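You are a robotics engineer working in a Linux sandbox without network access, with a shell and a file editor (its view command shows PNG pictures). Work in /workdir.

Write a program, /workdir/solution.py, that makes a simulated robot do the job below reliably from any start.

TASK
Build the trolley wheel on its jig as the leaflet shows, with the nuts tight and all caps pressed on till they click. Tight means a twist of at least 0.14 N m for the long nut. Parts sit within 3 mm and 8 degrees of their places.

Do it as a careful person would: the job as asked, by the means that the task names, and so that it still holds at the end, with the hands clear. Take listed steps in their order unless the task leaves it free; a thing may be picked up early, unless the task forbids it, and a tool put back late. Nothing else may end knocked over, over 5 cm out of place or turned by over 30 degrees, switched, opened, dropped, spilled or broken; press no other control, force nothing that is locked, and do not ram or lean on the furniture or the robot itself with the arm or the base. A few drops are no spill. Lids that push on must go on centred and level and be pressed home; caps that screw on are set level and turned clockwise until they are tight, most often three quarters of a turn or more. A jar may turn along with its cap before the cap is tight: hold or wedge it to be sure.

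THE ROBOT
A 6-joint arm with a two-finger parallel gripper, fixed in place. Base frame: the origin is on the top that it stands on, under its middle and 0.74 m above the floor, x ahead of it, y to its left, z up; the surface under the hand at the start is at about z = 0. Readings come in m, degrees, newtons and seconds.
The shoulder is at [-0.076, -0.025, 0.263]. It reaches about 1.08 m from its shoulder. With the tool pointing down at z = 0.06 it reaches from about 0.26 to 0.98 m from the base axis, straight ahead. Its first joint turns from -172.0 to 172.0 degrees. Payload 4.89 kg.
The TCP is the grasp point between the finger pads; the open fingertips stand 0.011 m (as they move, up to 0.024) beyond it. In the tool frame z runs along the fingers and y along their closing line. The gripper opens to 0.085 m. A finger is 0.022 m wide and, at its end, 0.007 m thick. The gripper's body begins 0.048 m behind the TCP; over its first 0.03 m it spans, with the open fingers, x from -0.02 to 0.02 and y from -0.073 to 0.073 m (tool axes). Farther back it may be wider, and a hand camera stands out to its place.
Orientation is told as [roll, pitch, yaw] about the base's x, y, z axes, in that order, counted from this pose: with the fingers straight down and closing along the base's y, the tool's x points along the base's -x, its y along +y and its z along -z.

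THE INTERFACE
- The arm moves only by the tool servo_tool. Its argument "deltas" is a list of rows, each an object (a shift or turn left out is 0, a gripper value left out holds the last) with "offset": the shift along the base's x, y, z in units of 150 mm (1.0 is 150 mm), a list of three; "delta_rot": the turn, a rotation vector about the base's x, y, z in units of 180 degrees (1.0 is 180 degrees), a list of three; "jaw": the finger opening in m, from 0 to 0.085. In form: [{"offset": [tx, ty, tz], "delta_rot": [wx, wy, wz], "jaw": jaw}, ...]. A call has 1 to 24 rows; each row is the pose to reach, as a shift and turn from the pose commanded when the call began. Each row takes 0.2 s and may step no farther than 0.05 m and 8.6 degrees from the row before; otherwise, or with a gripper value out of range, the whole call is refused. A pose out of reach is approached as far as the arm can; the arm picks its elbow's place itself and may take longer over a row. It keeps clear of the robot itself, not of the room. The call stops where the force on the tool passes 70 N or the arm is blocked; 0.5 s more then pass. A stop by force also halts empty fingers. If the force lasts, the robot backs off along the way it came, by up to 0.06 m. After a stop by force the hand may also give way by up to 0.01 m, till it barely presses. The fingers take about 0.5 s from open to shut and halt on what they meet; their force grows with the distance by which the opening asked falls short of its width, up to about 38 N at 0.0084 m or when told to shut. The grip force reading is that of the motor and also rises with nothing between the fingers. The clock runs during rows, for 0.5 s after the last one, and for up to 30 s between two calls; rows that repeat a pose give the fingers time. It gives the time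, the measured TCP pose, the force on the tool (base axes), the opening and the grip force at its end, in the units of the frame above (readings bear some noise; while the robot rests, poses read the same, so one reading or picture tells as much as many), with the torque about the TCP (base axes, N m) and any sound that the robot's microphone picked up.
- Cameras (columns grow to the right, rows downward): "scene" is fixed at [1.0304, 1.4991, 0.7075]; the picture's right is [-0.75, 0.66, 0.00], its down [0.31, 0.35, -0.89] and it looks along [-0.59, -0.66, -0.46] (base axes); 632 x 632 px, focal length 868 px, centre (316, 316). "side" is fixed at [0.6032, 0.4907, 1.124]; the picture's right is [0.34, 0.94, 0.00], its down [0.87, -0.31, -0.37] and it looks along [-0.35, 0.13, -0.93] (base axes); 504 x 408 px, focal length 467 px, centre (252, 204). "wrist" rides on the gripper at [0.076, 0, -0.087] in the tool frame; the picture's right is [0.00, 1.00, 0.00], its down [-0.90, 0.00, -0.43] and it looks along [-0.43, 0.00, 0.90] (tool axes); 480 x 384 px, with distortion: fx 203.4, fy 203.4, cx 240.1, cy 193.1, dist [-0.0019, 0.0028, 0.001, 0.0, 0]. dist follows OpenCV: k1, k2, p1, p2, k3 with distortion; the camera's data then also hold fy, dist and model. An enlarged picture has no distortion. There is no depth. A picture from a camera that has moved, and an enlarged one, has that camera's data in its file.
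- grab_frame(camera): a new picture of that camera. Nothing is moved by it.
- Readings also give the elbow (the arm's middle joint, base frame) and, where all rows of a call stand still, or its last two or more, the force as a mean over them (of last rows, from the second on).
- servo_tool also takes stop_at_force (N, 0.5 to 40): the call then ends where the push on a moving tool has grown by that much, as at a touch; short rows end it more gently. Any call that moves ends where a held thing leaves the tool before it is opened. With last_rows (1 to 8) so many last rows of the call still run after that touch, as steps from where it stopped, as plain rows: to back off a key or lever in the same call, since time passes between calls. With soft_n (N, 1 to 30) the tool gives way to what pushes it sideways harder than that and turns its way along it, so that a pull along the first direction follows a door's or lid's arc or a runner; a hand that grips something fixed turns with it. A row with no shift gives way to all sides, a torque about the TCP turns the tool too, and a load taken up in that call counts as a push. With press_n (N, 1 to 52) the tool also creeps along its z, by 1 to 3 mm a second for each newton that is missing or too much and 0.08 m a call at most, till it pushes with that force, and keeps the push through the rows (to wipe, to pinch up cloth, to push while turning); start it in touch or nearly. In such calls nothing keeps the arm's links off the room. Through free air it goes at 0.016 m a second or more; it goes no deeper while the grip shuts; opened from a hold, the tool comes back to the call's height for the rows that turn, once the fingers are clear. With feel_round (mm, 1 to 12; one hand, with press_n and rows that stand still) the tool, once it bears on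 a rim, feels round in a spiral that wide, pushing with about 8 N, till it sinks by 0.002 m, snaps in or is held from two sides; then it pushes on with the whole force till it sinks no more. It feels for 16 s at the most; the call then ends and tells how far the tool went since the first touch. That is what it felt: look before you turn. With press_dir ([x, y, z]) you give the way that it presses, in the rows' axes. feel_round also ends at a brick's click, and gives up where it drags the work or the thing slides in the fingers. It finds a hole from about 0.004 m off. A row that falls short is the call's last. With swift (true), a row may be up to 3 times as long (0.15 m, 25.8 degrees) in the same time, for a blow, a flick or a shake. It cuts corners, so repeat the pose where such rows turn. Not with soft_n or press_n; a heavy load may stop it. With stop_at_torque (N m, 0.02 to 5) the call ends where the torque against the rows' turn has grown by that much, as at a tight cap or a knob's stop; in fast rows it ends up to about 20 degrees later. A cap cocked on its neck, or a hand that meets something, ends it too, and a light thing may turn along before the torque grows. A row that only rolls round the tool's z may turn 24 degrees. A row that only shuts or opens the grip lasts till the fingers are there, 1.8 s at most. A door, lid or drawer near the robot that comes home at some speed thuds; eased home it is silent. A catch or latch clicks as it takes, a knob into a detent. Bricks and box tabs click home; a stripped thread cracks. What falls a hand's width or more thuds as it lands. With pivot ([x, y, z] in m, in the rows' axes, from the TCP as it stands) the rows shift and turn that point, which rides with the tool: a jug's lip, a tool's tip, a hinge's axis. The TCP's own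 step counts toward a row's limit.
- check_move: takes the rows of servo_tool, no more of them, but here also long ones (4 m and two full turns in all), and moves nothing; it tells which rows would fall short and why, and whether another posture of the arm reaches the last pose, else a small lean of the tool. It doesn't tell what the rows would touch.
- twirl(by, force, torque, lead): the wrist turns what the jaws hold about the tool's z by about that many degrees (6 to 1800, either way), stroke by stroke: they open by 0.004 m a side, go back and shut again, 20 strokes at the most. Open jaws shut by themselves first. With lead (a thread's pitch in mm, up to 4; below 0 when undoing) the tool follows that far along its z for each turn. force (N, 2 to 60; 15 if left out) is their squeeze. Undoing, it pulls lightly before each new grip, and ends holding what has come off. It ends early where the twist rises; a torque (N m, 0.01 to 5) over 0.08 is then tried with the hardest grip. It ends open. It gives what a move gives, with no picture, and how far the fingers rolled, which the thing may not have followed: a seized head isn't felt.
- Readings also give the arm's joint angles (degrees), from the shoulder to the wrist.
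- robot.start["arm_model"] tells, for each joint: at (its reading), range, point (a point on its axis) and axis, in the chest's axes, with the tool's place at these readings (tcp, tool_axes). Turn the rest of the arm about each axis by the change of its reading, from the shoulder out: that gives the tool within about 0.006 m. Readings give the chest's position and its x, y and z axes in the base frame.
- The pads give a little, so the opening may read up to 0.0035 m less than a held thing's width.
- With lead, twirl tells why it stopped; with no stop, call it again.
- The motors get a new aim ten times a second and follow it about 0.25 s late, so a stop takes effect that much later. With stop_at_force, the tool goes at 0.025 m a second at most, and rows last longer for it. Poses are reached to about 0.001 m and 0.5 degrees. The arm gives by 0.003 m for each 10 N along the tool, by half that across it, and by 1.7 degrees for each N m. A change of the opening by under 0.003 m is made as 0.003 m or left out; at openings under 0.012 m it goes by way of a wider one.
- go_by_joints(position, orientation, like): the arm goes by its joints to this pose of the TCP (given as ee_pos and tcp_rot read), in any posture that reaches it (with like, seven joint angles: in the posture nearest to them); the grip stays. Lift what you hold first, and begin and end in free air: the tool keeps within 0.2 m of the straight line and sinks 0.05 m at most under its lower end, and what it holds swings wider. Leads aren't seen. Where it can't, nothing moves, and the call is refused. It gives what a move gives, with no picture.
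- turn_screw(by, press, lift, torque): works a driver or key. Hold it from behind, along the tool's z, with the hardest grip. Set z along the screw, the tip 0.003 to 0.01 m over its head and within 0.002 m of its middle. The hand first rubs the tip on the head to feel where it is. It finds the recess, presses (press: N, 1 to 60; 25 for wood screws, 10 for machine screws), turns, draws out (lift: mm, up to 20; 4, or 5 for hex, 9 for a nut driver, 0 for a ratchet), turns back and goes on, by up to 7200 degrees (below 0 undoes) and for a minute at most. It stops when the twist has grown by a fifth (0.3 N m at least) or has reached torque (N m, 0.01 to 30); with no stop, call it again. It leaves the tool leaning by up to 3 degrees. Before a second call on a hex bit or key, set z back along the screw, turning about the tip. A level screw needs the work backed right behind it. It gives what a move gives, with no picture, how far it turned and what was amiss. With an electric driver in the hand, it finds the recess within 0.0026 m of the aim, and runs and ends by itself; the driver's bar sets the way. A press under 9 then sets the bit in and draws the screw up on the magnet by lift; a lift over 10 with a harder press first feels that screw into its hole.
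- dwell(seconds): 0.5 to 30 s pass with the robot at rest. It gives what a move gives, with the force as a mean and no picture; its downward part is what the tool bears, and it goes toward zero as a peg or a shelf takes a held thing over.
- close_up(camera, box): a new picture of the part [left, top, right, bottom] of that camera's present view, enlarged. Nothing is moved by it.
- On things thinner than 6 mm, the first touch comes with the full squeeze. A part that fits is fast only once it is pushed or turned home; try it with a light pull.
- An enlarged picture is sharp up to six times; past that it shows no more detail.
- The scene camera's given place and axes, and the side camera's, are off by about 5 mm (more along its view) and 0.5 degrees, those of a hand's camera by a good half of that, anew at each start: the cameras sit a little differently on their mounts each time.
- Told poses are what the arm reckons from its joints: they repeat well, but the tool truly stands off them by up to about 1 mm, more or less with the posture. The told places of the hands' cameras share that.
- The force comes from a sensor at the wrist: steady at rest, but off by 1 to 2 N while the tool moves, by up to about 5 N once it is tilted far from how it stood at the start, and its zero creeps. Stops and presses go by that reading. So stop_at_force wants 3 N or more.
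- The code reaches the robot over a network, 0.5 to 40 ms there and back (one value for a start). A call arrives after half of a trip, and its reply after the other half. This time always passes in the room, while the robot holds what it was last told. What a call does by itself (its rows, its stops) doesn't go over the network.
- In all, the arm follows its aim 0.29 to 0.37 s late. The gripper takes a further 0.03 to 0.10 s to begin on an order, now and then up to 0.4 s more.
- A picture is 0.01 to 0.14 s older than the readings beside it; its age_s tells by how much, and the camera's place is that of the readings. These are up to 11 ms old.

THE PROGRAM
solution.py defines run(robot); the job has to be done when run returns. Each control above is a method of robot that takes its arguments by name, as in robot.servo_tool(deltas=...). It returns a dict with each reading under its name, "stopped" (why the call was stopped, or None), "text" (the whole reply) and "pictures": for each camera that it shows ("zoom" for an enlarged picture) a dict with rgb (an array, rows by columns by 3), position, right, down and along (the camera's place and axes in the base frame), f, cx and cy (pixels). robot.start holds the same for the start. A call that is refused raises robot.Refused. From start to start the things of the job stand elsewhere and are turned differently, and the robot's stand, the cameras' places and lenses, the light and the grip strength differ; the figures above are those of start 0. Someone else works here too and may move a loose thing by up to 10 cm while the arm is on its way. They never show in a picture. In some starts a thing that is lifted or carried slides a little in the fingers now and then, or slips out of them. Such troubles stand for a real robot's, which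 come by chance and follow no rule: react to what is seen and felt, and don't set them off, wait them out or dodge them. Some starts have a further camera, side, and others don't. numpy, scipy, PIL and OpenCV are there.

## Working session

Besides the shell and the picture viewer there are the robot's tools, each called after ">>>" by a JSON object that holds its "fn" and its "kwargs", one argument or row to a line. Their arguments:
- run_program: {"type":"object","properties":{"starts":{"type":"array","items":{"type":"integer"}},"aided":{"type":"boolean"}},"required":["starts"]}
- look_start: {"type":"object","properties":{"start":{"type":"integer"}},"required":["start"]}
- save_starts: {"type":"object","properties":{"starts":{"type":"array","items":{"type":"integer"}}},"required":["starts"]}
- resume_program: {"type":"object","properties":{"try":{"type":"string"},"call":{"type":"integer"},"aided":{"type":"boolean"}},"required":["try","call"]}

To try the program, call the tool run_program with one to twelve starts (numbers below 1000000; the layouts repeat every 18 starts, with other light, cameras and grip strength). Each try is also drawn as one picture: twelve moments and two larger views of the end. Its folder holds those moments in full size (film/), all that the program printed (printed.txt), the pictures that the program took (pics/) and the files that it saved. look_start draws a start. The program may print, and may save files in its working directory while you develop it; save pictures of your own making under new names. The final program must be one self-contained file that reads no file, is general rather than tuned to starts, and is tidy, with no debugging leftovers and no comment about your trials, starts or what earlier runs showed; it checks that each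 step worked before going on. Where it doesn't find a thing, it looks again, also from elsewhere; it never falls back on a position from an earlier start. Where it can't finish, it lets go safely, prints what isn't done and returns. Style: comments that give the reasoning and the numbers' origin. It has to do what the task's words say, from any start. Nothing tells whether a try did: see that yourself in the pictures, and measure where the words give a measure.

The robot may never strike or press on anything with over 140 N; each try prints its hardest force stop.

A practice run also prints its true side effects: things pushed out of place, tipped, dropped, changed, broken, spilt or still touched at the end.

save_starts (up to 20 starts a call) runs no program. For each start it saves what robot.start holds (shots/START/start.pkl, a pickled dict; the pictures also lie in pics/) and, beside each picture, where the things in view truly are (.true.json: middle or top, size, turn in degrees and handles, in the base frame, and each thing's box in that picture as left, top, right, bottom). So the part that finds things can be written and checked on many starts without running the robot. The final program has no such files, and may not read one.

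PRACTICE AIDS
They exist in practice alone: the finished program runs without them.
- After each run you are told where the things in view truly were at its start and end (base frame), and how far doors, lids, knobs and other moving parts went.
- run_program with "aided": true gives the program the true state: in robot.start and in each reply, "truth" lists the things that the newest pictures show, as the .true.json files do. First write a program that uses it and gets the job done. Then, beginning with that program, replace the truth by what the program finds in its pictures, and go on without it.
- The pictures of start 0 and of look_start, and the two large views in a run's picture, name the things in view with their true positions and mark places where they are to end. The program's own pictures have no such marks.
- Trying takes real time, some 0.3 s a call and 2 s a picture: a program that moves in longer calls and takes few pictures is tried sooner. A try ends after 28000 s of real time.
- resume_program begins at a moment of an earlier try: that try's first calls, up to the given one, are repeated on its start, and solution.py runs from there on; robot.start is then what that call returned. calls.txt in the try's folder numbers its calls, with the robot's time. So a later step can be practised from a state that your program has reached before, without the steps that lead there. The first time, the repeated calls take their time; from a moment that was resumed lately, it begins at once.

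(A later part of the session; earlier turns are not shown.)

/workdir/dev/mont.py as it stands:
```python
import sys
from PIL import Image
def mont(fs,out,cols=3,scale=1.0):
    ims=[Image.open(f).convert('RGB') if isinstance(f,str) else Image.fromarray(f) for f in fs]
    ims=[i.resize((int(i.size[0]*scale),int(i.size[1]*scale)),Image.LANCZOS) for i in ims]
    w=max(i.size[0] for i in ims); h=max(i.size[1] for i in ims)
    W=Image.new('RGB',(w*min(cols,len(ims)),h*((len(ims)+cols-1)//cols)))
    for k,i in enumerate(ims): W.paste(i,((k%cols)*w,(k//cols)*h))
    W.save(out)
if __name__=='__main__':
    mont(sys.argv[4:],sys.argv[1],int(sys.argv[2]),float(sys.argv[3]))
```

```bash
cd /workdir && cat src/30_view.py src/40_arm.py
```

```text
# ---------------------------------------------------------------- fitting shapes to pictures

def fingertip_reach(opening):
    """How far the fingertips stand beyond the TCP: they swing on 57 mm links from 11 mm when
    open to 24 mm when shut."""
    return np.sqrt(0.05715 ** 2 - (opening / 2 - 0.0057) ** 2) - 0.0328


def in_fingers(points, opening):
    """Which points (tool frame) lie in the pads, their thicker backs or the linkage behind."""
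    x, out = np.abs(points[..., 0]), np.abs(points[..., 1]) - opening / 2
    back = fingertip_reach(opening) - points[..., 2]
    finger = (x < 0.012) & (out > -0.0005) & (back > -0.001) & (out < np.where(back > 0.005, 0.016, 0.009))
    return finger | ((x < 0.02) & (back > 0.037) & (out < 0.04))


class View:
    """One picture of the hand camera, with the hand's state when it was taken."""

    def __init__(self, picture, tool, opening, mount):
        self.rgb, self.tool, self.opening = picture["rgb"], tool, opening
        self.f, self.centre = picture["f"], np.array([picture["cx"], picture["cy"]]) - 0.5
        axes = np.c_[picture["right"], picture["down"], picture["along"]]
        self.told = shift(*picture["position"]) @ turn(Rotation.from_matrix(axes).as_rotvec())
        self.remount(mount)
        self._slopes = {}

    def remount(self, mount):
        self.pose = self.told @ nudged(np.eye(4), mount)
        self.eye = self.pose[:3, 3]

    def project(self, points):
        local = (points - self.eye) @ self.pose[:3, :3]
        return self.centre + self.f * local[..., :2] / np.maximum(local[..., 2:], 1e-3)

    def on_level(self, pixels, z):
        pixels = np.asarray(pixels, float)
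        rays = np.concatenate([(pixels - self.centre) / self.f, np.ones_like(pixels[..., :1])], -1)
        rays = rays @ self.pose[:3, :3].T
        return self.eye + rays * (z - self.eye[2]) / rays[..., 2:]

    def pixel_size(self, point):
        return np.linalg.norm(point - self.eye) / self.f

    def shows(self, points, margin=4):
        pixels = self.project(points)
        return np.all((pixels > margin) & (pixels < np.array(self.rgb.shape[1::-1]) - margin), axis=-1)

    def slope(self, pixels, normals, blur):
        """The colour's change across an edge at these pixels, in units of the picture's grain."""
        if blur not in self._slopes:
            image = cv2.GaussianBlur(np.sqrt(self.rgb + np.float32(20)), (0, 0), blur)
            slopes = cv2.Sobel(image, -1, 1, 0), cv2.Sobel(image, -1, 0, 1)
            grain = np.median(np.linalg.norm(slopes[0][::3, ::3], axis=-1)) + 0.1 / blur
            self._slopes[blur] = [slope / grain for slope in slopes]
        dx, dy = (cv2.remap(slope, pixels.astype(np.float32), None, cv2.INTER_LINEAR) for slope in self._slopes[blur])
        normals = normals.astype(np.float32)
        across = dx * normals[..., :1] + dy * normals[..., 1:]
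        along = dx * normals[..., 1:] - dy * normals[..., :1]
        # An edge that runs another way doesn't count.
        return np.maximum(np.sqrt((across ** 2).sum(-1)) - np.sqrt((along ** 2).sum(-1)), 0)

    def visible_edges(self, shape, pose, others=()):
        """The shape's unhidden edge points (own frame), with their pixels and normals there."""
        points, tangents = shape.edges(apply(inverse(pose), self.eye))
        world = apply(pose, points)
        sight = self.eye - world
        sight /= np.linalg.norm(sight, axis=1, keepdims=True)
        rays = world[:, None] + sight[:, None] * np.geomspace(0.0006, 0.09, 36)[:, None]
        hidden = in_fingers(apply(inverse(self.tool), rays), self.opening)
        for other, place in ((shape, pose), *others):
            hidden |= other.contains(apply(inverse(place), rays))
        keep = self.shows(world) & ~hidden.any(1)
        pixels = self.project(world[keep])
        run = self.project(apply(pose, points + tangents * 1e-5)[keep]) - pixels
        run /= np.linalg.norm(run, axis=1, keepdims=True) + 1e-12
        return points[keep], pixels, run[:, ::-1] * [-1, 1]

    def nearest_edges(self, pixels, normals, reach):
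        """How far along each normal the picture's edge lies, and how sure that edge is (0 to 1)."""
        steps = np.arange(-reach - 0.5, reach + 0.6, 0.5)
        slope = self.slope(pixels[:, None] + steps[:, None] * normals[:, None], normals[:, None], 1.0)
        peak = (slope[:, 1:-1] >= slope[:, :-2]) & (slope[:, 1:-1] > slope[:, 2:])
        sure = peak * np.clip((slope[:, 1:-1] - 1.5) / (slope[:, 1:-1] + 2), 0, 1)
        best = np.argmax(sure * np.exp(-0.5 * (steps[1:-1] / reach) ** 2), axis=1)
        rows = np.arange(len(best))
        before, at, after = (slope[rows, best + k] for k in range(3))
        vertex = np.clip(0.5 * (before - after) / np.minimum(before - 2 * at + after, -1e-6), -0.5, 0.5)
        return steps[best + 1] + 0.5 * vertex, sure[rows, best]


def search(view, shape, guesses, span, ways=(X, Y), others=(), count=3):
    """The poses whose edges lie best on the picture's, each guess being slid along two ways."""
    pixel = view.pixel_size(guesses[0][:3, 3])
    stride = max(1.5 * pixel, span / 14)
    blur = float(np.clip(np.round(stride / pixel) / 2 + 0.5, 1, 4))
    line = np.arange(-np.ceil(span / stride), np.ceil(span / stride) + 1) * stride
    slides = np.stack(np.meshgrid(line, line), -1).reshape(-1, 2) @ np.array(ways)
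    found = []
    for guess in guesses:
        points, _, normals = view.visible_edges(shape, guess, others)
        if len(points) < 20:
            continue
        every = len(points) // 200 + 1
        slope = view.slope(view.project(apply(guess, points[::every]) + slides[:, None]), normals[::every], blur)
        score = (slope / (slope + 4)).mean(1).reshape(len(line), -1)
        tops = np.flatnonzero(score >= cv2.dilate(score, np.ones((3, 3), np.uint8)))
        found += [(score.flat[k], shift(*slides[k]) @ guess) for k in tops]
    return [pose for _, pose in sorted(found, key=lambda item: -item[0])[:count]]


def refine(views, shape, pose, freedom, others=(), prior=None):
    """Pull the shape's edges onto the pictures' edges.

    Each row of freedom is a way that the pose may change (shift, turn; base axes), as long as
    it may plausibly differ from the prior. Gives the pose and the share of edges that match.
    """
    prior = pose if prior is None else prior
    freedom = np.array(freedom, float)
    match = 0.0
    for reach in (5, 4, 3, 2, 2, 1.5):
        slopes, gaps, weights, agree = [], [], [], []
        for view in views:
            points, pixels, normals = view.visible_edges(shape, pose, others)
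            if len(points) < 20:
                continue
            gap, sure = view.nearest_edges(pixels, normals, reach)
            moved = [view.project(apply(nudged(pose, way * 1e-3), points)) - pixels for way in freedom]
            slopes.append(np.stack([(move * normals).sum(1) * 1e3 for move in moved], 1))
            gaps.append(gap)
            # Neighbouring edge points share their errors, so ten of them count as one.
            weights.append(0.1 * sure / (1 + (gap / (0.35 * reach)) ** 2) / 0.5 ** 2)
            agree.append(np.minimum(2 * sure, 1) * (np.abs(gap) < 1.2))
        if not gaps:
            return pose, 0.0
        slope, gap, weight = np.vstack(slopes), np.concatenate(gaps), np.concatenate(weights)
        match = np.concatenate(agree).mean()
        strayed = np.linalg.lstsq(freedom.T, step_between(prior, pose), rcond=None)[0]
        step = np.linalg.solve(slope.T @ (slope * weight[:, None]) + np.eye(len(freedom)),
                               slope.T @ (gap * weight) - strayed)
        pose = nudged(pose, step @ freedom)
    return pose, match


def ways(shifts=(), turns=()):
    return [np.r_[way, 0, 0, 0] for way in shifts] + [np.r_[0, 0, 0, way] for way in turns]


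def best_fit(views, shape, starts, freedom, others=()):
    fits = [refine(views, shape, start, freedom, others) for start in starts]
    return max(fits, key=lambda fit: fit[1], default=(None, 0.0))


# ---------------------------------------------------------------- the arm

class Trouble(Exception):
    """A step didn't work."""


class Arm:
    """Straight moves, the grip and the hand camera, in terms of poses."""
    OPEN = 0.085

    def __init__(self, robot):
        self.robot = robot
        self.model = {key: np.array(value, float) for key, value in robot.start["arm_model"].items()}
        self.chest = np.array(robot.start["chest position"], float)
        self.mount = np.zeros(6)  # how the camera truly sits, against its told place
        self.sounds = []
        self._read(robot.start)
        self.aim = self.pose  # the pose that the robot was last told to hold
        picture = robot.grab_frame(camera="wrist")["pictures"]["wrist"]
        self.lens = View(picture, self.pose, self.opening, self.mount)
        self.camera = inverse(self.pose) @ self.lens.told

    def _read(self, reply):
        self.reply = reply
        attitude = turn(Rotation.from_euler("xyz", reply["tcp_rot"], degrees=True).as_rotvec())
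        self.pose = shift(*reply["ee_pos"]) @ attitude @ TOOL_DOWN
        self.opening = reply["grip_width"]
        self.force = np.array(reply.get("mean force", reply["wrist_force"]), float)
        self.joints = np.array(reply["joint angles"], float)
        return reply

    def call(self, control, **arguments):
        try:
            return self._read(getattr(self.robot, control)(**arguments))
        except self.robot.Refused as refusal:
            raise Trouble(f"the robot refused {control}: {refusal}") from refusal

    def arm_bearing(self, point):
        """The first joint's angle with the tool upright over this point: the wrist stands
        0.1335 m to the side of the arm's plane."""
        arm = point[:2] - self.model["point"][0, :2]
        return bearing_of(arm) - np.arcsin(min(1, 0.1335 / np.linalg.norm(arm))) / DEG

    def wrist_roll(self, pose):
        """The tool's yaw against the arm's plane; the last joint allows 170 degrees each way."""
        return wrap(yaw_of(pose) - self.arm_bearing(pose[:3, 3]))

    def path_to(self, target, stride):
        """Evenly spaced poses from the aim to the target, rolling the way that the wrist can."""
        start = self.aim
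        roll = self.wrist_roll(target) - self.wrist_roll(start)
        roll += self.arm_bearing(target[:3, 3]) - self.arm_bearing(start[:3, 3])
        rest = rotvec_of(spin(-roll) @ target @ inverse(start))
        way = target[:3, 3] - start[:3, 3]
        count = int(np.ceil(max(np.linalg.norm(way) / stride, (abs(roll) + np.linalg.norm(rest) / DEG) / 7.4, 1)))
        return [nudged(nudged(start, np.r_[way, rest] * t), np.r_[0, 0, 0, Z * roll * DEG * t])
                for t in np.arange(1, count + 1) / count]

    def follow(self, path, jaw=None, **options):
        """Run through the poses. Gives why the robot stopped early, or None."""
        grip = {} if jaw is None else {"jaw": float(np.clip(jaw, 0, self.OPEN))}
        for first in range(0, len(path), 24):
            piece = path[first:first + 24]
            steps = [step_between(self.aim, pose) for pose in piece]
            rows = [{"offset": list(step[:3] / 0.15), "delta_rot": list(step[3:] / np.pi), **grip} for step in steps]
            stopped = self.call("servo_tool", deltas=rows, **options)["stopped"]
            if stopped or "press_n" in options or self.error(piece[-1]) > 0.008:
                self.aim = self.pose
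                return stopped
            self.aim = piece[-1]
        return None

    def move(self, target, jaw=None, stride=0.04, **options):
        return self.follow(self.path_to(target, stride), jaw, **options)

    def error(self, target):
        return np.linalg.norm(target[:3, 3] - self.pose[:3, 3])

    def go(self, target, jaw=None, stride=0.04, exact=False):
        """A move through free air that has to arrive; an exact one is trimmed to 0.35 mm."""
        stopped = self.move(target, jaw, stride)
        for _ in range(4):
            if stopped or self.error(target) > 0.03:
                raise Trouble(f"the arm didn't get to {np.round(target[:3, 3], 3)}: {stopped or 'out of reach'}")
            # Part of what is left over is lasting sag, so the aim is drawn toward the reading.
            self.aim = nudged(self.aim, 0.6 * step_between(self.aim, self.pose))
            if self.error(target) < (0.00035 if exact else 0.002):
                break
            # The joints stick for steps under about 1 mm: step aside and come back instead.
            aside = shift(*apply(spin(self.arm_bearing(target[:3, 3])), [-0.002, 0.002, 0.002])) @ target
            stopped = self.follow(self.path_to(aside, stride) + [aside, target])

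    def grip(self, opening):
        self.call("servo_tool", deltas=[{"jaw": float(np.clip(opening, 0, self.OPEN))}])
        return self.opening

    def press(self, force, **options):
        """Creep along the fingers until they push with this force."""
        return self.follow([self.aim] * 3, press_n=force, **options)

    def look(self, point, radius):
        """A close-up that holds a ball of this radius about the point."""
        lens, (height, width) = self.lens, self.lens.rgb.shape[:2]
        local = apply(inverse(self.pose @ self.camera @ nudged(np.eye(4), self.mount)), point)
        middle = lens.centre + lens.f * local[:2] / local[2]
        half = np.clip(lens.f * radius * np.linalg.norm(local) / local[2] ** 2, height / 12, height / 2)
        half = np.array([half * width / height, half])
        middle = np.clip(middle, half, [width, height] - half)
        reply = self.robot.close_up(camera="wrist", box=[float(v) for v in (*(middle - half), *(middle + half))])
        return View(reply["pictures"]["zoom"], self.pose, self.opening, self.mount)
```

```bash
cd /workdir && cat dev/hooks.py dev/hooks2.py dev/x_common.py dev/exp6.py dev/lib.py; cat runs/009_start7/printed.txt | cut -c1-260
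```

```text
# ================= DEV HOOKS (not in the final file)
import pickle, os
_LOG=[]; _N=[0]
def _pack(v): return dict(rgb=v.rgb,f=v.f,cx=v.centre[0]+.5,cy=v.centre[1]+.5,position=v.told[:3,3],right=v.told[:3,0],down=v.told[:3,1],along=v.told[:3,2])
def show(view,shape=None,pose=None,tag='',others=()):
    im=view.rgb.copy()
    if pose is not None:
        _,px,_=view.visible_edges(shape,pose,others)
        for u,v in px: cv2.circle(im,(int(round(u*16)),int(round(v*16))),8,(0,255,0),-1,cv2.LINE_AA,4)
    cv2.putText(im,f'{_N[0]} {tag}',(4,14),0,0.5,(0,0,0),3); cv2.putText(im,f'{_N[0]} {tag}',(4,14),0,0.5,(255,255,255),1)
    cv2.imwrite(f'v{_N[0]:03d}.jpg',im[...,::-1]); _N[0]+=1
def fmt(p): return f'{np.round(p[:3,3]*1e3,2).tolist()} yaw {yaw_of(p):.1f} tilt {tilt_of(p):.1f}'
def say(a,tag=''):
    r=a.reply
    extra=[l for l in r['text'].split('\n') if l.split(':')[0] not in ('clock','ee_pos','tcp_rot','wrist_force','moment','grip_width','finger_force','joint angles','elbow','chest position','chest axes','mean force',"joints allow a turn about the tool's z of")]
    print(f"[{tag}] n={a.robot._n if False else ''} t={r['clock']} p={r['ee_pos']} rot={r['tcp_rot']} F={r['wrist_force']} M={r['moment']} w={r['grip_width']} g={r['finger_force']}",extra)
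def side(robot,P,half,cam='scene',tag=''):
    p=robot.grab_frame(camera=cam)['pictures'][cam] if cam not in _CAM else _CAM[cam]
    _CAM[cam]=p
    c=np.array([p['right'],p['down'],p['along']])@(np.array(P)-p['position']); u,v=p['cx']+p['f']*c[0]/c[2],p['cy']+p['f']*c[1]/c[2]; h=max(p['f']*half/c[2],20)
    H,W=p['rgb'].shape[:2]; u=np.clip(u,h,W-h); v=np.clip(v,h,H-h)
    im=robot.close_up(camera=cam,box=[float(u-h),float(v-h),float(u+h),float(v+h)])['pictures']['zoom']['rgb']
    im=cv2.resize(im,(int(384*im.shape[1]/im.shape[0]),384),interpolation=cv2.INTER_AREA)
    cv2.putText(im,f'{_N[0]} {tag}',(4,14),0,0.5,(0,0,0),3); cv2.putText(im,f'{_N[0]} {tag}',(4,14),0,0.5,(255,255,255),1)
    cv2.imwrite(f'v{_N[0]:03d}.jpg',im[...,::-1]); _N[0]+=1
_CAM={}
def fix_start(robot):
    if 'arm_model' not in robot.start:
        robot.start['arm_model']=_MODEL
_MODEL={'at': [100.45, -3.35, 0.0, 109.02, 105.61, 89.97, 100.52], 'range': [[-170.0, 170.0], [-95.0, 112.0], [0.0, 0.0], [2.0, 164.0], [-66.0, 273.0], [-170.0, 170.0], [-175.0, 175.0]], 'point': [[0.06, 0.0, 0.0], [-0.0757, -0.025, 0.0], [-0.0757, -0.025, 0.0], [0.0576, -0.0257, 0.4243], [-0.0108, 0.3455, 0.3185], [-0.1357, 0.3225, 0.3185], [-0.1539, 0.4207, 0.2184]], 'axis': [[0.0, 0.0, 1.0], [-0.9834, -0.1813, 0.0], [0.0, 0.0, 0.0], [-0.9834, -0.1813, 0.0], [0.9834, 0.1813, 0.0], [0.1813, -0.9834, 0.0009], [-0.0003, -0.001, -1.0]], 'slides': [False, False, False, False, False, False, False], 'tcp': [-0.1539, 0.4206, 0.0763], 'tool_axes': [[-1.0, 0.0013, 0.0003], [0.0013, 1.0, -0.001], [-0.0003, -0.001, -1.0]]}
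M7=np.array([-0.00021049086688739927, -0.0027523661779358796, 0.005761122754907669, -0.003191533710535475, -0.0016904787396352077, -0.007673141066441327])
def brief(a,tag=''):
    r=a.reply; print(tag,np.round(np.array(r['ee_pos'])*1e3,1).tolist(),r['tcp_rot'],r['wrist_force'],r['stopped'] and r['stopped'][:60])
def calib(a,jig):
    views=[]; c=jig[:3,3]
    for yaw,z,b in ((90,0.14,0),(90,0.24,0.06),(180,0.14,0.05),(180,0.24,0),(0,0.14,0),(0,0.24,0.06),(-90,0.14,0.05),(-90,0.24,0)):
        a.go(tool_pose(c+[0,0,z]+apply(spin(yaw),[b,0,0]),yaw)); views.append(a.look(c+[0,0,0.06],0.065))
    x=np.zeros(9)
    def put(x):
        for v in views: v.remount(x[:6])
        return nudged(jig,np.r_[x[6],x[7],0,0,0,x[8]])
    seen=[refine([v],JIG,search(v,JIG,[jig],0.012)[0],ways([X*.01,Y*.01,Z*.01],[Z*.03]))[0] for v in views]
    for it in range(3):
        obs=[]
        for v,p in zip(views,seen):
            pts,px,n=v.visible_edges(JIG,p); gap,sure=v.nearest_edges(px,n,2); obs.append((pts,px+gap[:,None]*n,n,sure))
        def res(x):
            p=put(x)
            return np.concatenate([((v.project(apply(p,pts))-e)*n).sum(1)*s*v.pixel_size(p[:3,3])/MM for v,(pts,e,n,s) in zip(views,obs)])
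        x=least_squares(res,x,loss='soft_l1',f_scale=0.15,x_scale=1e-3).x; p=put(x)
        seen=[refine([v],JIG,p,ways([X*.01,Y*.01],[Z*.03]))[0] for v in views]
    a.mount=x[:6]; print('mount',x[:6].tolist(),fmt(p))
    return p
def loc(a,shape,guess,span=0.006,yaws=(0,),zs=0.0,tag='',others=()):
    v=a.look(apply(guess,[0,0,shape.height/2]),max(shape.radius,shape.height/2)*1.1+span)
    st=search(v,shape,[nudged(guess,np.r_[0,0,0,0,0,y*DEG]) for y in yaws],span,others=others)
    p,m=best_fit([v],shape,st,ways([X*.01,Y*.01]+([Z*zs] if zs else []),[Z*.1] if shape.symmetry else []),others)
    show(v,shape,p,f'{tag} {m:.2f}',others); print('loc',tag,shape.name,fmt(p),round(m,2))
    return p
def inhand(a,shape,rel,tag='',slack=1):
    g=a.pose@rel; tx,ty,tz=a.pose[:3,:3].T
    v=a.look(apply(g,[0,0,shape.height/2]),max(shape.radius,shape.height/2)*1.15+0.003)
    st=search(v,shape,[g],0.003*slack,(tx,ty))+[g]
    p,m=best_fit([v],shape,st,ways([tx*.003,ty*.002,tz*.002],[tx*.05,ty*.05]+([tz*.05] if shape.symmetry else [])))
    new=inverse(a.pose)@p
    show(v,shape,p,f'held {tag} {m:.2f}'); print('held',tag,shape.name,'d',np.round((new-rel)[:3,3]*1e3,2),'rot',np.round(rotvec_of(new@inverse(rel))/DEG,2),round(m,2))
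    return new
def tipat(xy,z,w,yaw): return tool_pose([xy[0],xy[1],z+fingertip_reach(w)],yaw)
def up(a,z=0.2): 
    p=a.aim.copy(); p[2,3]=z; a.go(p)
def over(a,T,z=0.2,jaw=None):
    up(a,max(z,a.pose[2,3])); p=T.copy(); p[2,3]=z; a.go(p,jaw)
def pick(a,part,T,w_open,shape,tag=''):
    over(a,T,0.15,w_open); a.go(shift(0,0,0.025)@T,exact=True); s=a.move(T,stop_at_force=8); print('  pick err',np.round(step_between(T,a.pose)[:3]*1e3,1),s)
    a.grip(0); say(a,'grip '+tag); rel=inverse(a.pose)@part
    a.go(shift(0,0,0.03)@T,stride=0.01); up(a); say(a,'lift '+tag)
    return inhand(a,shape,rel,tag)
def run(robot):
    fix_start(robot); a=Arm(robot); a.mount=M7; J=np.array([0.20014,0.50046,0])
    def push(z0,tag):
        up(a,0.15); a.go(tipat(J,z0+0.003,0.0135,90),jaw=0.0135,exact=True); brief(a,'pre')
        a.press(45); say(a,'press '+tag); print('tip z',a.pose[2,3]-fingertip_reach(a.opening)); up(a,0.15)
    push(0.094,'b1')
    for name,shape,xy,tip,z0 in (('sp',SPACER,(0.395,0.354),0.008,0.104),('b2',BEARING,(0.347,0.583),0.003,0.094)):
        over(a,tool_pose([xy[0],xy[1]+0.02,0.08],90),0.18,0.06); a.go(tool_pose([xy[0],xy[1]+0.02,0.08],90))
        p=loc(a,shape,shift(*xy,0)); w=2*shape.radius
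        rel=pick(a,p,tipat(p[:3,3],tip,w,90),w+0.012,shape,name)
        T=tool_pose([0,0,0],90); T=shift(*(J+[0,0,0.097]-(T@rel)[:3,3]))@T
        over(a,T,0.18); a.go(T,exact=True)
        s=a.move(shift(0,0,-0.025)@T,stop_at_force=8); brief(a,name+' down'); print(fmt(a.pose@rel))
        a.grip(w+0.008); push(z0,name)
        a.go(tool_pose(J+[0,0.03,0.14],90),jaw=0.06); show(a.look(J+[0,0,0.08],0.025),tag='after '+name)
    a.go(tool_pose(J+[0,0.02,0.15],90),jaw=0.085)
    hub=loc(a,HUB,shift(J[0],J[1],0.0455)@spin(45),zs=0.005,tag='on jig')
    def big(shape,xy,yaw,r_in,r_out,tipz,zrel,zseat,tag):
        # tool y points from the grasp away from the part's middle or towards it
        d=apply(spin(yaw),Y); c=np.array([*xy,0]); toward=np.sign(d@(np.array([0.06,0,0])-c)) if shape is not TYRE else -np.sign(d@(np.array([0.06,0,0])-c))
        g=c+toward*d*(r_in+r_out)/2
        over(a,tool_pose(g+[0,0,0.14],yaw),0.22,0.085); a.go(tool_pose(g+[0,0,0.14 if shape is not TYRE else 0.2],yaw))
        p=loc(a,shape,shift(*xy,0),yaws=range(0,90,4) if shape.symmetry else (0,),tag=tag); c=p[:3,3]; g=c+toward*d*(r_in+r_out)/2; w=r_out-r_in
        rel=pick(a,p,tipat(g,tipz,w,yaw),w+(0.01 if shape is not TYRE else 0.024),shape,tag); side(robot,(a.pose@rel)[:3,3],0.13)
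        tgt=shift(0,0,zrel)@hub
        if shape.symmetry: tgt=min((tgt@spin(90*k) for k in range(4)),key=lambda t:abs(wrap(yaw_of(t@inverse(rel))-yaw)))
        else: tgt=shift(*tgt[:3,3])@spin(yaw_of(a.pose@rel))
        T=tgt@inverse(rel); over(a,T,0.24); a.go(shift(0,0,0.04)@T,exact=True); rel=inhand(a,shape,rel,'above'); T=tgt@inverse(rel); a.go(shift(0,0,0.025)@T,exact=True)
        s=a.move(T,stop_at_force=8); say(a,tag+' down'); print(fmt(a.pose@rel),fmt(tgt)); side(robot,J+[0,0,0.09],0.13)
        a.grip(a.opening+0.005); say(a,'open'); side(robot,J+[0,0,0.09],0.13); up(a,0.2); a.go(tool_pose(J+[0,0.02,0.2],90),jaw=0.085)
        loc(a,shape,shift(0,0,zseat-zrel)@tgt,zs=0.005,tag='seated')
    big(DOME,(0.128,0.915),175,0.0172,0.067,0.010,0.036,0.0026,'dome')
    big(TYRE,(0.119,0.233),150,0.067,0.111,0.017,0.006,-0.0044,'tyre')
    big(DISH,(0.336,0.933),163,0.062,0.075,0.006,0.036,0.0206,'dish')
import glob,pickle,sys
_src=''.join(open(f).read() for f in sorted(glob.glob('/workdir/src/*.py')))
exec(compile(_src,'src','exec'))
from mont import mont
def overlay(view,shape,pose,others=(),scale=1,im=None,col=(0,255,0)):
    if im is None: im=cv2.resize(view.rgb,None,fx=scale,fy=scale,interpolation=cv2.INTER_CUBIC)
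    if pose is None: return im
    _,px,_=view.visible_edges(shape,pose,others)
    for u,v in (px+.5)*scale-.5: cv2.circle(im,(int(round(u*16)),int(round(v*16))),10,col,-1,cv2.LINE_AA,4)
    return im
np.set_printoptions(suppress=True,linewidth=200,precision=3)
pre [200.1, 500.3, 121.1] [-0.3, 0.3, 90.0] [-0.2, 0.8, -0.9] None
[press b1] n= t=115.4 p=[0.2004, 0.5003, 0.1108] rot=[-0.3, 0.3, 90.0] F=[-1.5, -3.7, 18.7] M=[-0.25, 0.13, 0.0] w=0.0131 g=0.5 []
tip z 0.08645632143447536
loc  spacer [395.58, 354.14, 0.0] yaw 0.0 tilt 0.0 0.9
  pick err [-0.1  0.3  1.1] None
[grip sp] n= t=134.9 p=[0.3956, 0.354, 0.0325] rot=[0.1, 0.1, 90.0] F=[0.3, -0.1, 0.2] M=[-0.02, 0.08, 0.03] w=0.0188 g=40.5 []
[lift sp] n= t=137.7 p=[0.3948, 0.3539, 0.2004] rot=[0.0, 0.0, 90.0] F=[0.2, 0.6, -1.7] M=[-0.07, 0.04, -0.01] w=0.0188 g=40.8 []
held sp spacer d [-0.14 -0.01  0.62] rot [0.02 0.01 0.  ] 0.86
sp down [200.0, 500.5, 117.4] [0.0, 0.0, 90.0] [0.4, 0.6, -0.1] stopped in row 1: the force on the tool changed by as much a
[200.04, 500.84, 84.28] yaw 0.0 tilt 0.2
pre [200.4, 500.1, 131.8] [0.0, 0.0, 90.0] [0.0, 0.2, -1.0] None
[press sp] n= t=153.3 p=[0.2004, 0.5006, 0.1221] rot=[0.1, 0.0, 90.0] F=[-2.1, -5.9, 20.7] M=[-0.17, 0.27, 0.03] w=0.0141 g=1.7 []
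tip z 0.09776594710682604
loc  bearing [347.06, 583.28, 0.0] yaw 0.0 tilt 0.0 0.95
  pick err [0.1 0.  0.2] None
[grip b2] n= t=173.1 p=[0.3472, 0.5833, 0.0268] rot=[-0.1, 0.0, 90.0] F=[-0.3, 0.7, -0.6] M=[-0.1, -0.01, 0.01] w=0.0272 g=40.7 []
[lift b2] n= t=175.9 p=[0.3471, 0.5829, 0.2003] rot=[0.0, 0.0, 90.0] F=[0.0, -0.3, -1.9] M=[0.02, 0.0, -0.01] w=0.0272 g=40.9 []
held b2 bearing d [-0.66 -0.03  0.46] rot [ 0.12 -0.18 -0.  ] 0.89
b2 down [200.2, 500.1, 123.8] [0.0, 0.0, 90.0] [0.1, -0.4, -1.7] stopped in row 1: the force on the tool changed by as much a
[200.04, 500.73, 96.54] yaw 0.0 tilt 0.2
pre [199.9, 500.4, 122.3] [0.0, -0.1, 89.9] [-1.3, -2.4, 17.6] None
[press b2] n= t=195.9 p=[0.2007, 0.5007, 0.1149] rot=[0.2, 0.0, 89.9] F=[-2.9, -5.3, 31.1] M=[-0.3, 0.24, 0.01] w=0.0137 g=1.6 []
tip z 0.09056157160019188
loc on jig hub [199.99, 500.38, 45.49] yaw 45.1 tilt 0.0 0.95
loc dome lower rim half [127.79, 915.28, 0.0] yaw 56.0 tilt 0.0 0.98
  pick err [-0.   0.2 -0.4] None
[grip dome] n= t=215.6 p=[0.1241, 0.8732, 0.031] rot=[0.4, 0.0, 175.0] F=[0.2, -0.5, -1.1] M=[0.12, 0.06, 0.04] w=0.0492 g=40.4 []
[lift dome] n= t=218.6 p=[0.1241, 0.8726, 0.1997] rot=[0.1, 0.1, 175.0] F=[0.1, 0.7, -3.4] M=[-0.19, 0.05, 0.01] w=0.0492 g=40.7 []
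held dome lower rim half d [0.22 0.09 0.53] rot [ 0.06 -0.41  0.18] 0.87
held above lower rim half d [-0.44 -0.73 -0.42] rot [ 2.1  -0.7   1.99] 0.88
[dome down] n= t=236.9 p=[0.1901, 0.4604, 0.1142] rot=[2.8, 0.9, 166.2] F=[0.6, 0.1, -2.5] M=[-0.11, 0.12, 0.02] w=0.0488 g=39.4 []
[200.3, 500.67, 81.31] yaw 45.0 tilt 0.3 [199.99, 500.38, 81.49] yaw 45.1 tilt 0.0
[open] n= t=238.4 p=[0.1901, 0.4604, 0.1142] rot=[2.8, 0.9, 166.2] F=[0.8, 0.3, -0.5] M=[-0.06, 0.13, 0.02] w=0.0543 g=0.0 []
loc seated lower rim half [200.12, 499.58, 47.85] yaw 44.8 tilt 0.0 0.74
loc tyre tyre [119.38, 233.97, 0.0] yaw 0.0 tilt 0.0 0.68
  pick err [-0.1  0.  -0.1] None
[grip tyre] n= t=257.6 p=[0.1641, 0.3117, 0.0383] rot=[-0.5, 0.0, 150.0] F=[1.0, 1.0, -0.9] M=[0.3, -0.11, 0.02] w=0.0428 g=40.5 []
[lift tyre] n= t=260.3 p=[0.1635, 0.311, 0.1998] rot=[0.1, -0.1, 149.9] F=[0.1, 0.2, -6.6] M=[0.34, -0.19, 0.01] w=0.0452 g=40.7 []
held tyre tyre d [ 0.3  -2.71 -0.01] rot [ 0.27 -0.44  0.  ] 0.16
Traceback (most recent call last):
  File "solution.py", line 605, in run
    big(TYRE,(0.119,0.233),150,0.067,0.111,0.017,0.006,-0.0044,'tyre')
    ~~~^^^^^^^^^^^^^^^^^^^^^^^^^^^^^^^^^^^^^^^^^^^^^^^^^^^^^^^^^^^^^^^
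  File "solution.py", line 600, in big
    T=tgt@inverse(rel); over(a,T,0.24); a.go(shift(0,0,0.04)@T,exact=True); rel=inhand(a,shape,rel,'above'); T=tgt@inverse(rel); a.go(shift(0,0,0.025)@T,exact=True)
                        ~~~~^^^^^^^^^^
  File "solution.py", line 567, in over
    up(a,max(z,a.pose[2,3])); p=T.copy(); p[2,3]=z; a.go(p,jaw)
    ~~^^^^^^^^^^^^^^^^^^^^^^
  File "solution.py", line 565, in up
    p=a.aim.copy(); p[2,3]=z; a.go(p)
                              ~~~~^^^
  File "solution.py", line 465, in go
    raise Trouble(f"the arm didn't get to {np.round(target[:3, 3], 3)}: {stopped or 'out of reach'}")
<run_path>.Trouble: the arm didn't get to [0.164 0.311 0.24 ]: out of reach
```

```bash
cd /workdir && ls runs/009_start7 runs/009_start7/* | head -60; cat runs/009_start7/calls.txt | tail -70 | cut -c1-170; ls shots/7 shots/7/pics
```

```text
runs/009_start7/calls.txt
runs/009_start7/film.png
runs/009_start7/printed.txt
runs/009_start7/solution.py
runs/009_start7/v000.jpg
runs/009_start7/v001.jpg
runs/009_start7/v002.jpg
runs/009_start7/v003.jpg
runs/009_start7/v004.jpg
runs/009_start7/v005.jpg
runs/009_start7/v006.jpg
runs/009_start7/v007.jpg
runs/009_start7/v008.jpg
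runs/009_start7/v009.jpg
runs/009_start7/v010.jpg
runs/009_start7/v011.jpg
runs/009_start7/v012.jpg
runs/009_start7/v013.jpg
runs/009_start7/v014.jpg
runs/009_start7/v015.jpg
runs/009_start7/v016.jpg

runs/009_start7:
calls.txt
film
film.png
pics
printed.txt
solution.py
v000.jpg
v001.jpg
v002.jpg
v003.jpg
v004.jpg
v005.jpg
v006.jpg
v007.jpg
v008.jpg
v009.jpg
v010.jpg
v011.jpg
v012.jpg
v013.jpg
v014.jpg
v015.jpg
v016.jpg

runs/009_start7/film:
00_110s.png
01_123s.png
02_130s.png
03_145s.png
04_153s.png
05_172s.png
06_182s.png
07_202s.png
08_214s.png
09_231s.png
10_244s.png
11_261s.png
157 183.5 s servo_tool
158 184.8 s servo_tool
159 185.8 s servo_tool
160 186.9 s servo_tool
161 187.8 s servo_tool
162 189.4 s servo_tool
163 190.7 s servo_tool
164 192.0 s servo_tool
165 193.3 s servo_tool
166 194.6 s servo_tool
167 195.9 s servo_tool
168 196.8 s servo_tool
169 198.0 s servo_tool
170 199.6 s servo_tool
171 199.6 s close_up
172 201.2 s servo_tool
173 201.2 s close_up
174 202.4 s servo_tool
175 205.6 s servo_tool
176 206.9 s servo_tool
177 206.9 s close_up
178 208.0 s servo_tool
179 209.6 s servo_tool
180 210.8 s servo_tool
181 212.1 s servo_tool
182 213.8 s servo_tool
183 215.6 s servo_tool
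184 217.1 s servo_tool
185 218.6 s servo_tool
186 218.6 s close_up
187 218.7 s grab_frame
188 218.7 s close_up
189 219.8 s servo_tool
190 222.7 s servo_tool
191 223.9 s servo_tool
192 225.2 s servo_tool
193 226.5 s servo_tool
194 227.8 s servo_tool
195 229.1 s servo_tool
196 229.1 s close_up
197 230.1 s servo_tool
198 231.4 s servo_tool
199 232.7 s servo_tool
200 233.9 s servo_tool
201 235.2 s servo_tool
202 236.9 s servo_tool
203 236.9 s close_up
204 238.4 s servo_tool
205 238.4 s close_up
206 239.8 s servo_tool
207 242.6 s servo_tool
208 242.7 s close_up
209 243.6 s servo_tool
210 246.1 s servo_tool
211 247.0 s servo_tool
212 247.9 s servo_tool
213 248.8 s servo_tool
214 249.7 s servo_tool
215 250.7 s servo_tool
216 250.7 s close_up
217 251.6 s servo_tool
218 252.7 s servo_tool
219 254.1 s servo_tool
220 255.8 s servo_tool
221 257.6 s servo_tool
222 258.8 s servo_tool
223 260.3 s servo_tool
224 260.3 s close_up
225 260.4 s close_up
226 261.3 s servo_tool
shots/7:
pics
start.pkl

shots/7/pics:
000_scene.json
000_scene.png
000_scene.true.json
000_side.json
000_side.png
000_side.true.json
000_wrist.json
000_wrist.png
000_wrist.true.json
```

>>> {"fn": "look_start", "kwargs": {
  "start": 7
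}}

```text
clock: 0.0
ee_pos: [-0.1017, 0.4367, 0.2869]
tcp_rot: [0.0, 0.1, 0.0]
wrist_force: [0.0, 0.0, 0.0]
moment: [0.0, 0.0, 0.0]
grip_width: 0.0851
finger_force: 0.0
joint angles: [93.6, -1.7, 0.0, 115.6, 113.9, 89.9, 93.5]
elbow: [0.0539, -0.013, 0.6879]
chest position: [-0.0002, -0.0001, 0.263]
chest axes: [[1.0, 0.0, 0.0], [0.0, 1.0, 0.0], [0.0, 0.0, 1.0]]
pictures: runs/010_start7/pics/000_scene.png, runs/010_start7/pics/000_wrist.png, runs/010_start7/pics/000_side.png
```

View /workdir/shots/7/pics/000_scene.png

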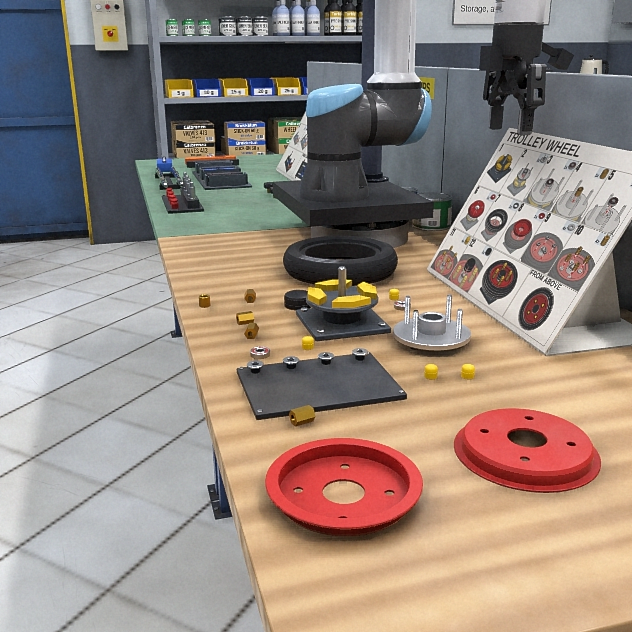

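```bash
cd /workdir && python3 dev/mont.py tmp/m.png 4 0.75 runs/009_start7/v00[0-9].jpg runs/009_start7/v01[0-6].jpg
```

```text
(no output)
```

View /workdir/tmp/m.png

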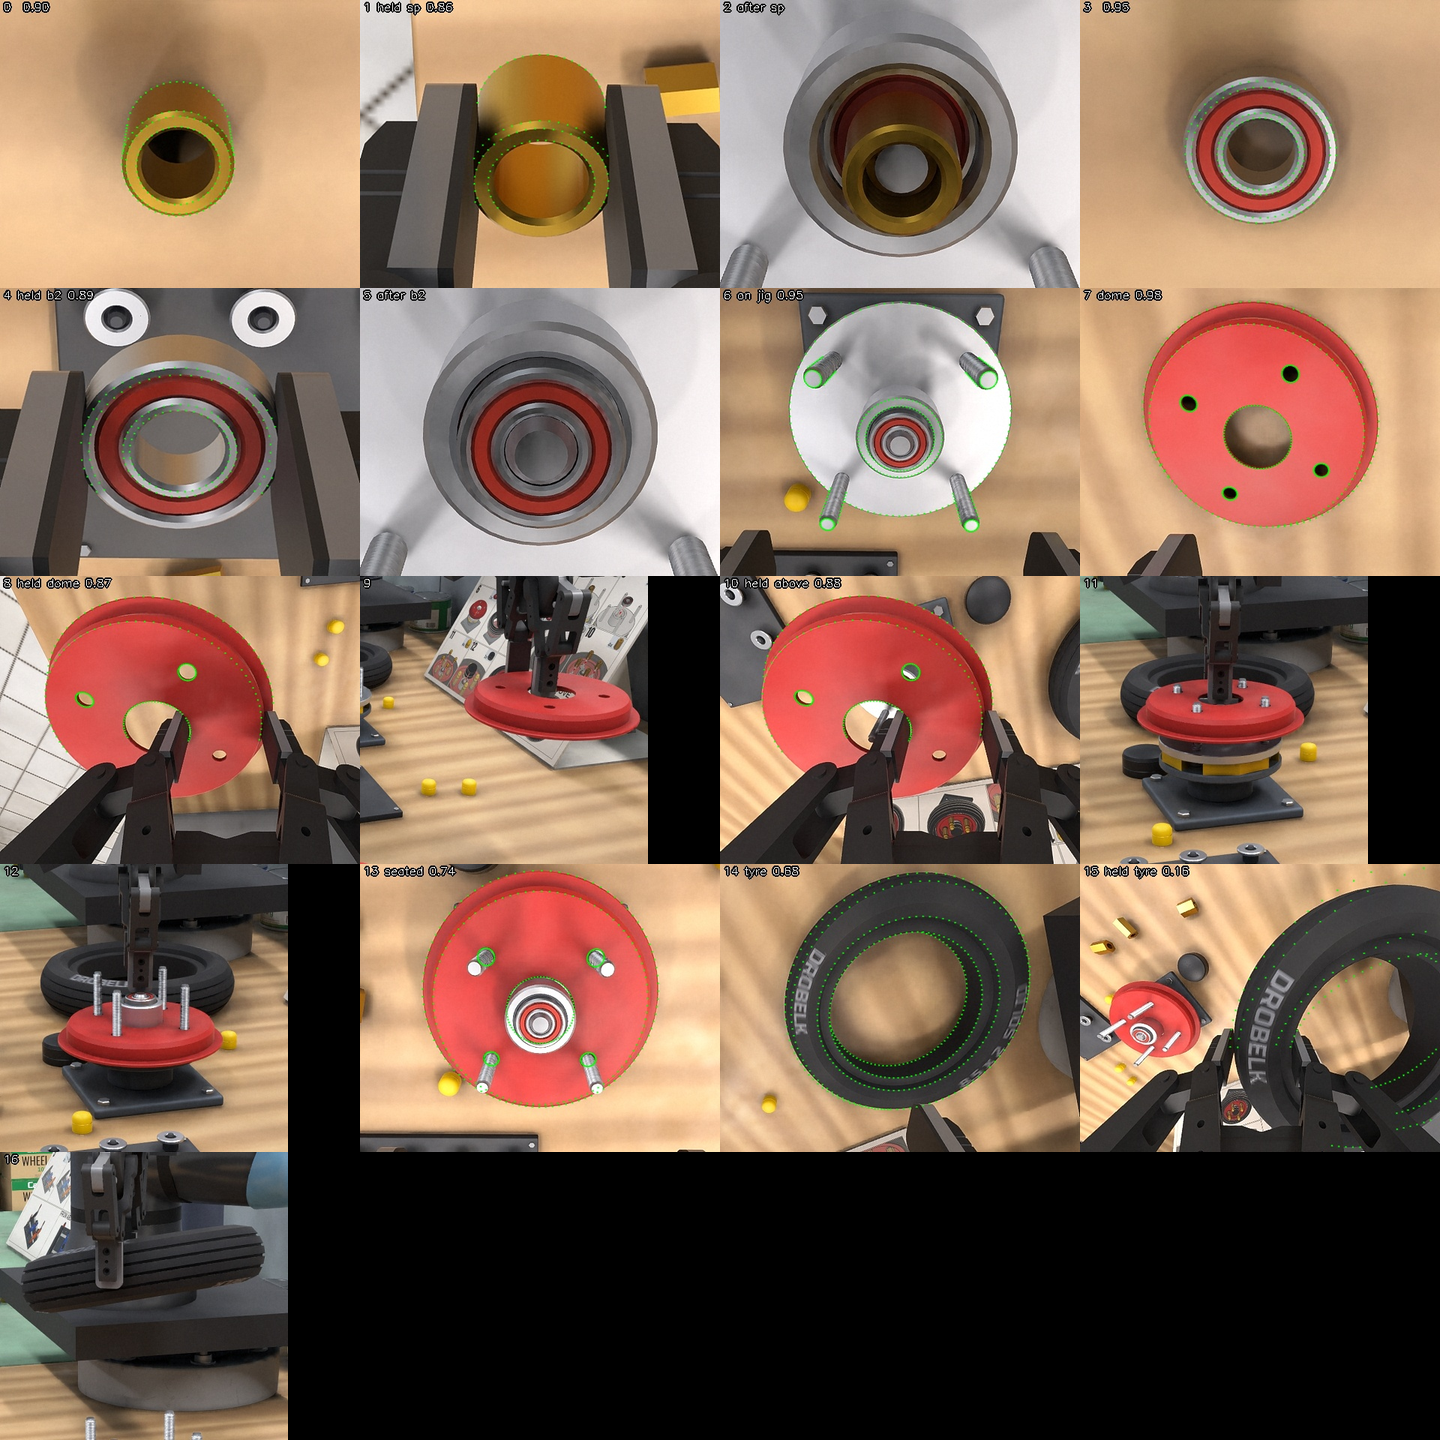

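```bash
cd /workdir && python3 dev/mont.py tmp/m.png 3 1.2 runs/009_start7/v014.jpg runs/009_start7/v015.jpg runs/009_start7/v016.jpg; python3 -c "
from PIL import Image
im=Image.open('runs/009_start7/film/11_261s.png'); print(im.size)"
```

```text
(640, 400)
```

View /workdir/tmp/m.png

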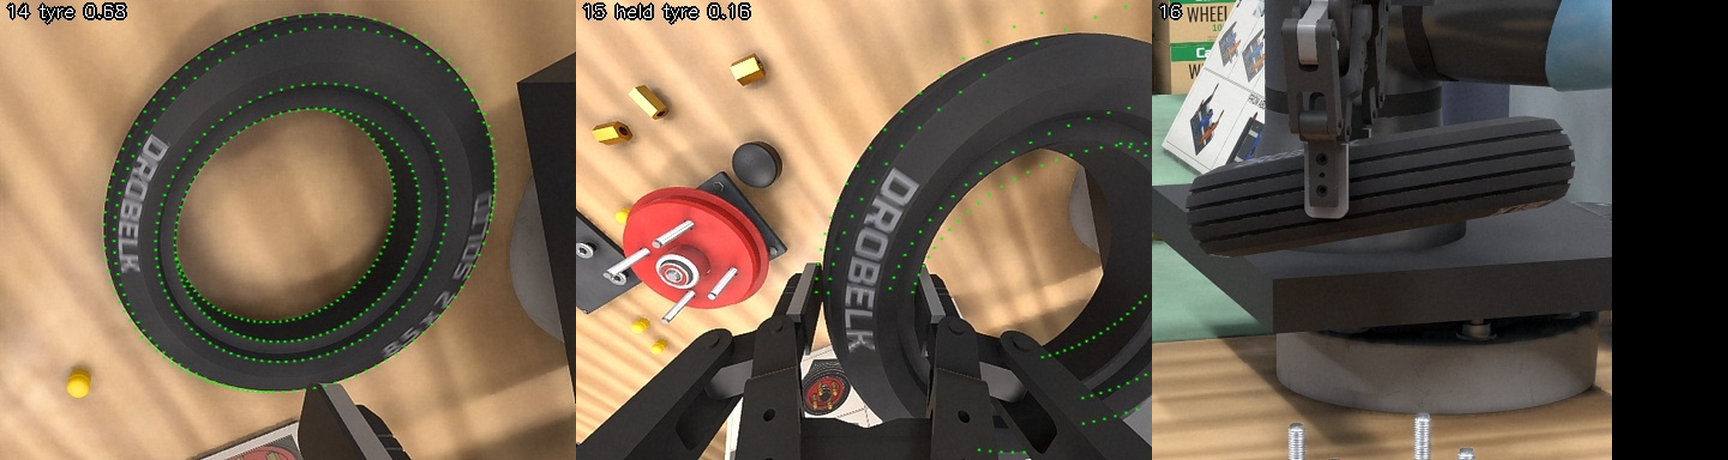

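View /workdir/runs/009_start7/film/11_261s.png

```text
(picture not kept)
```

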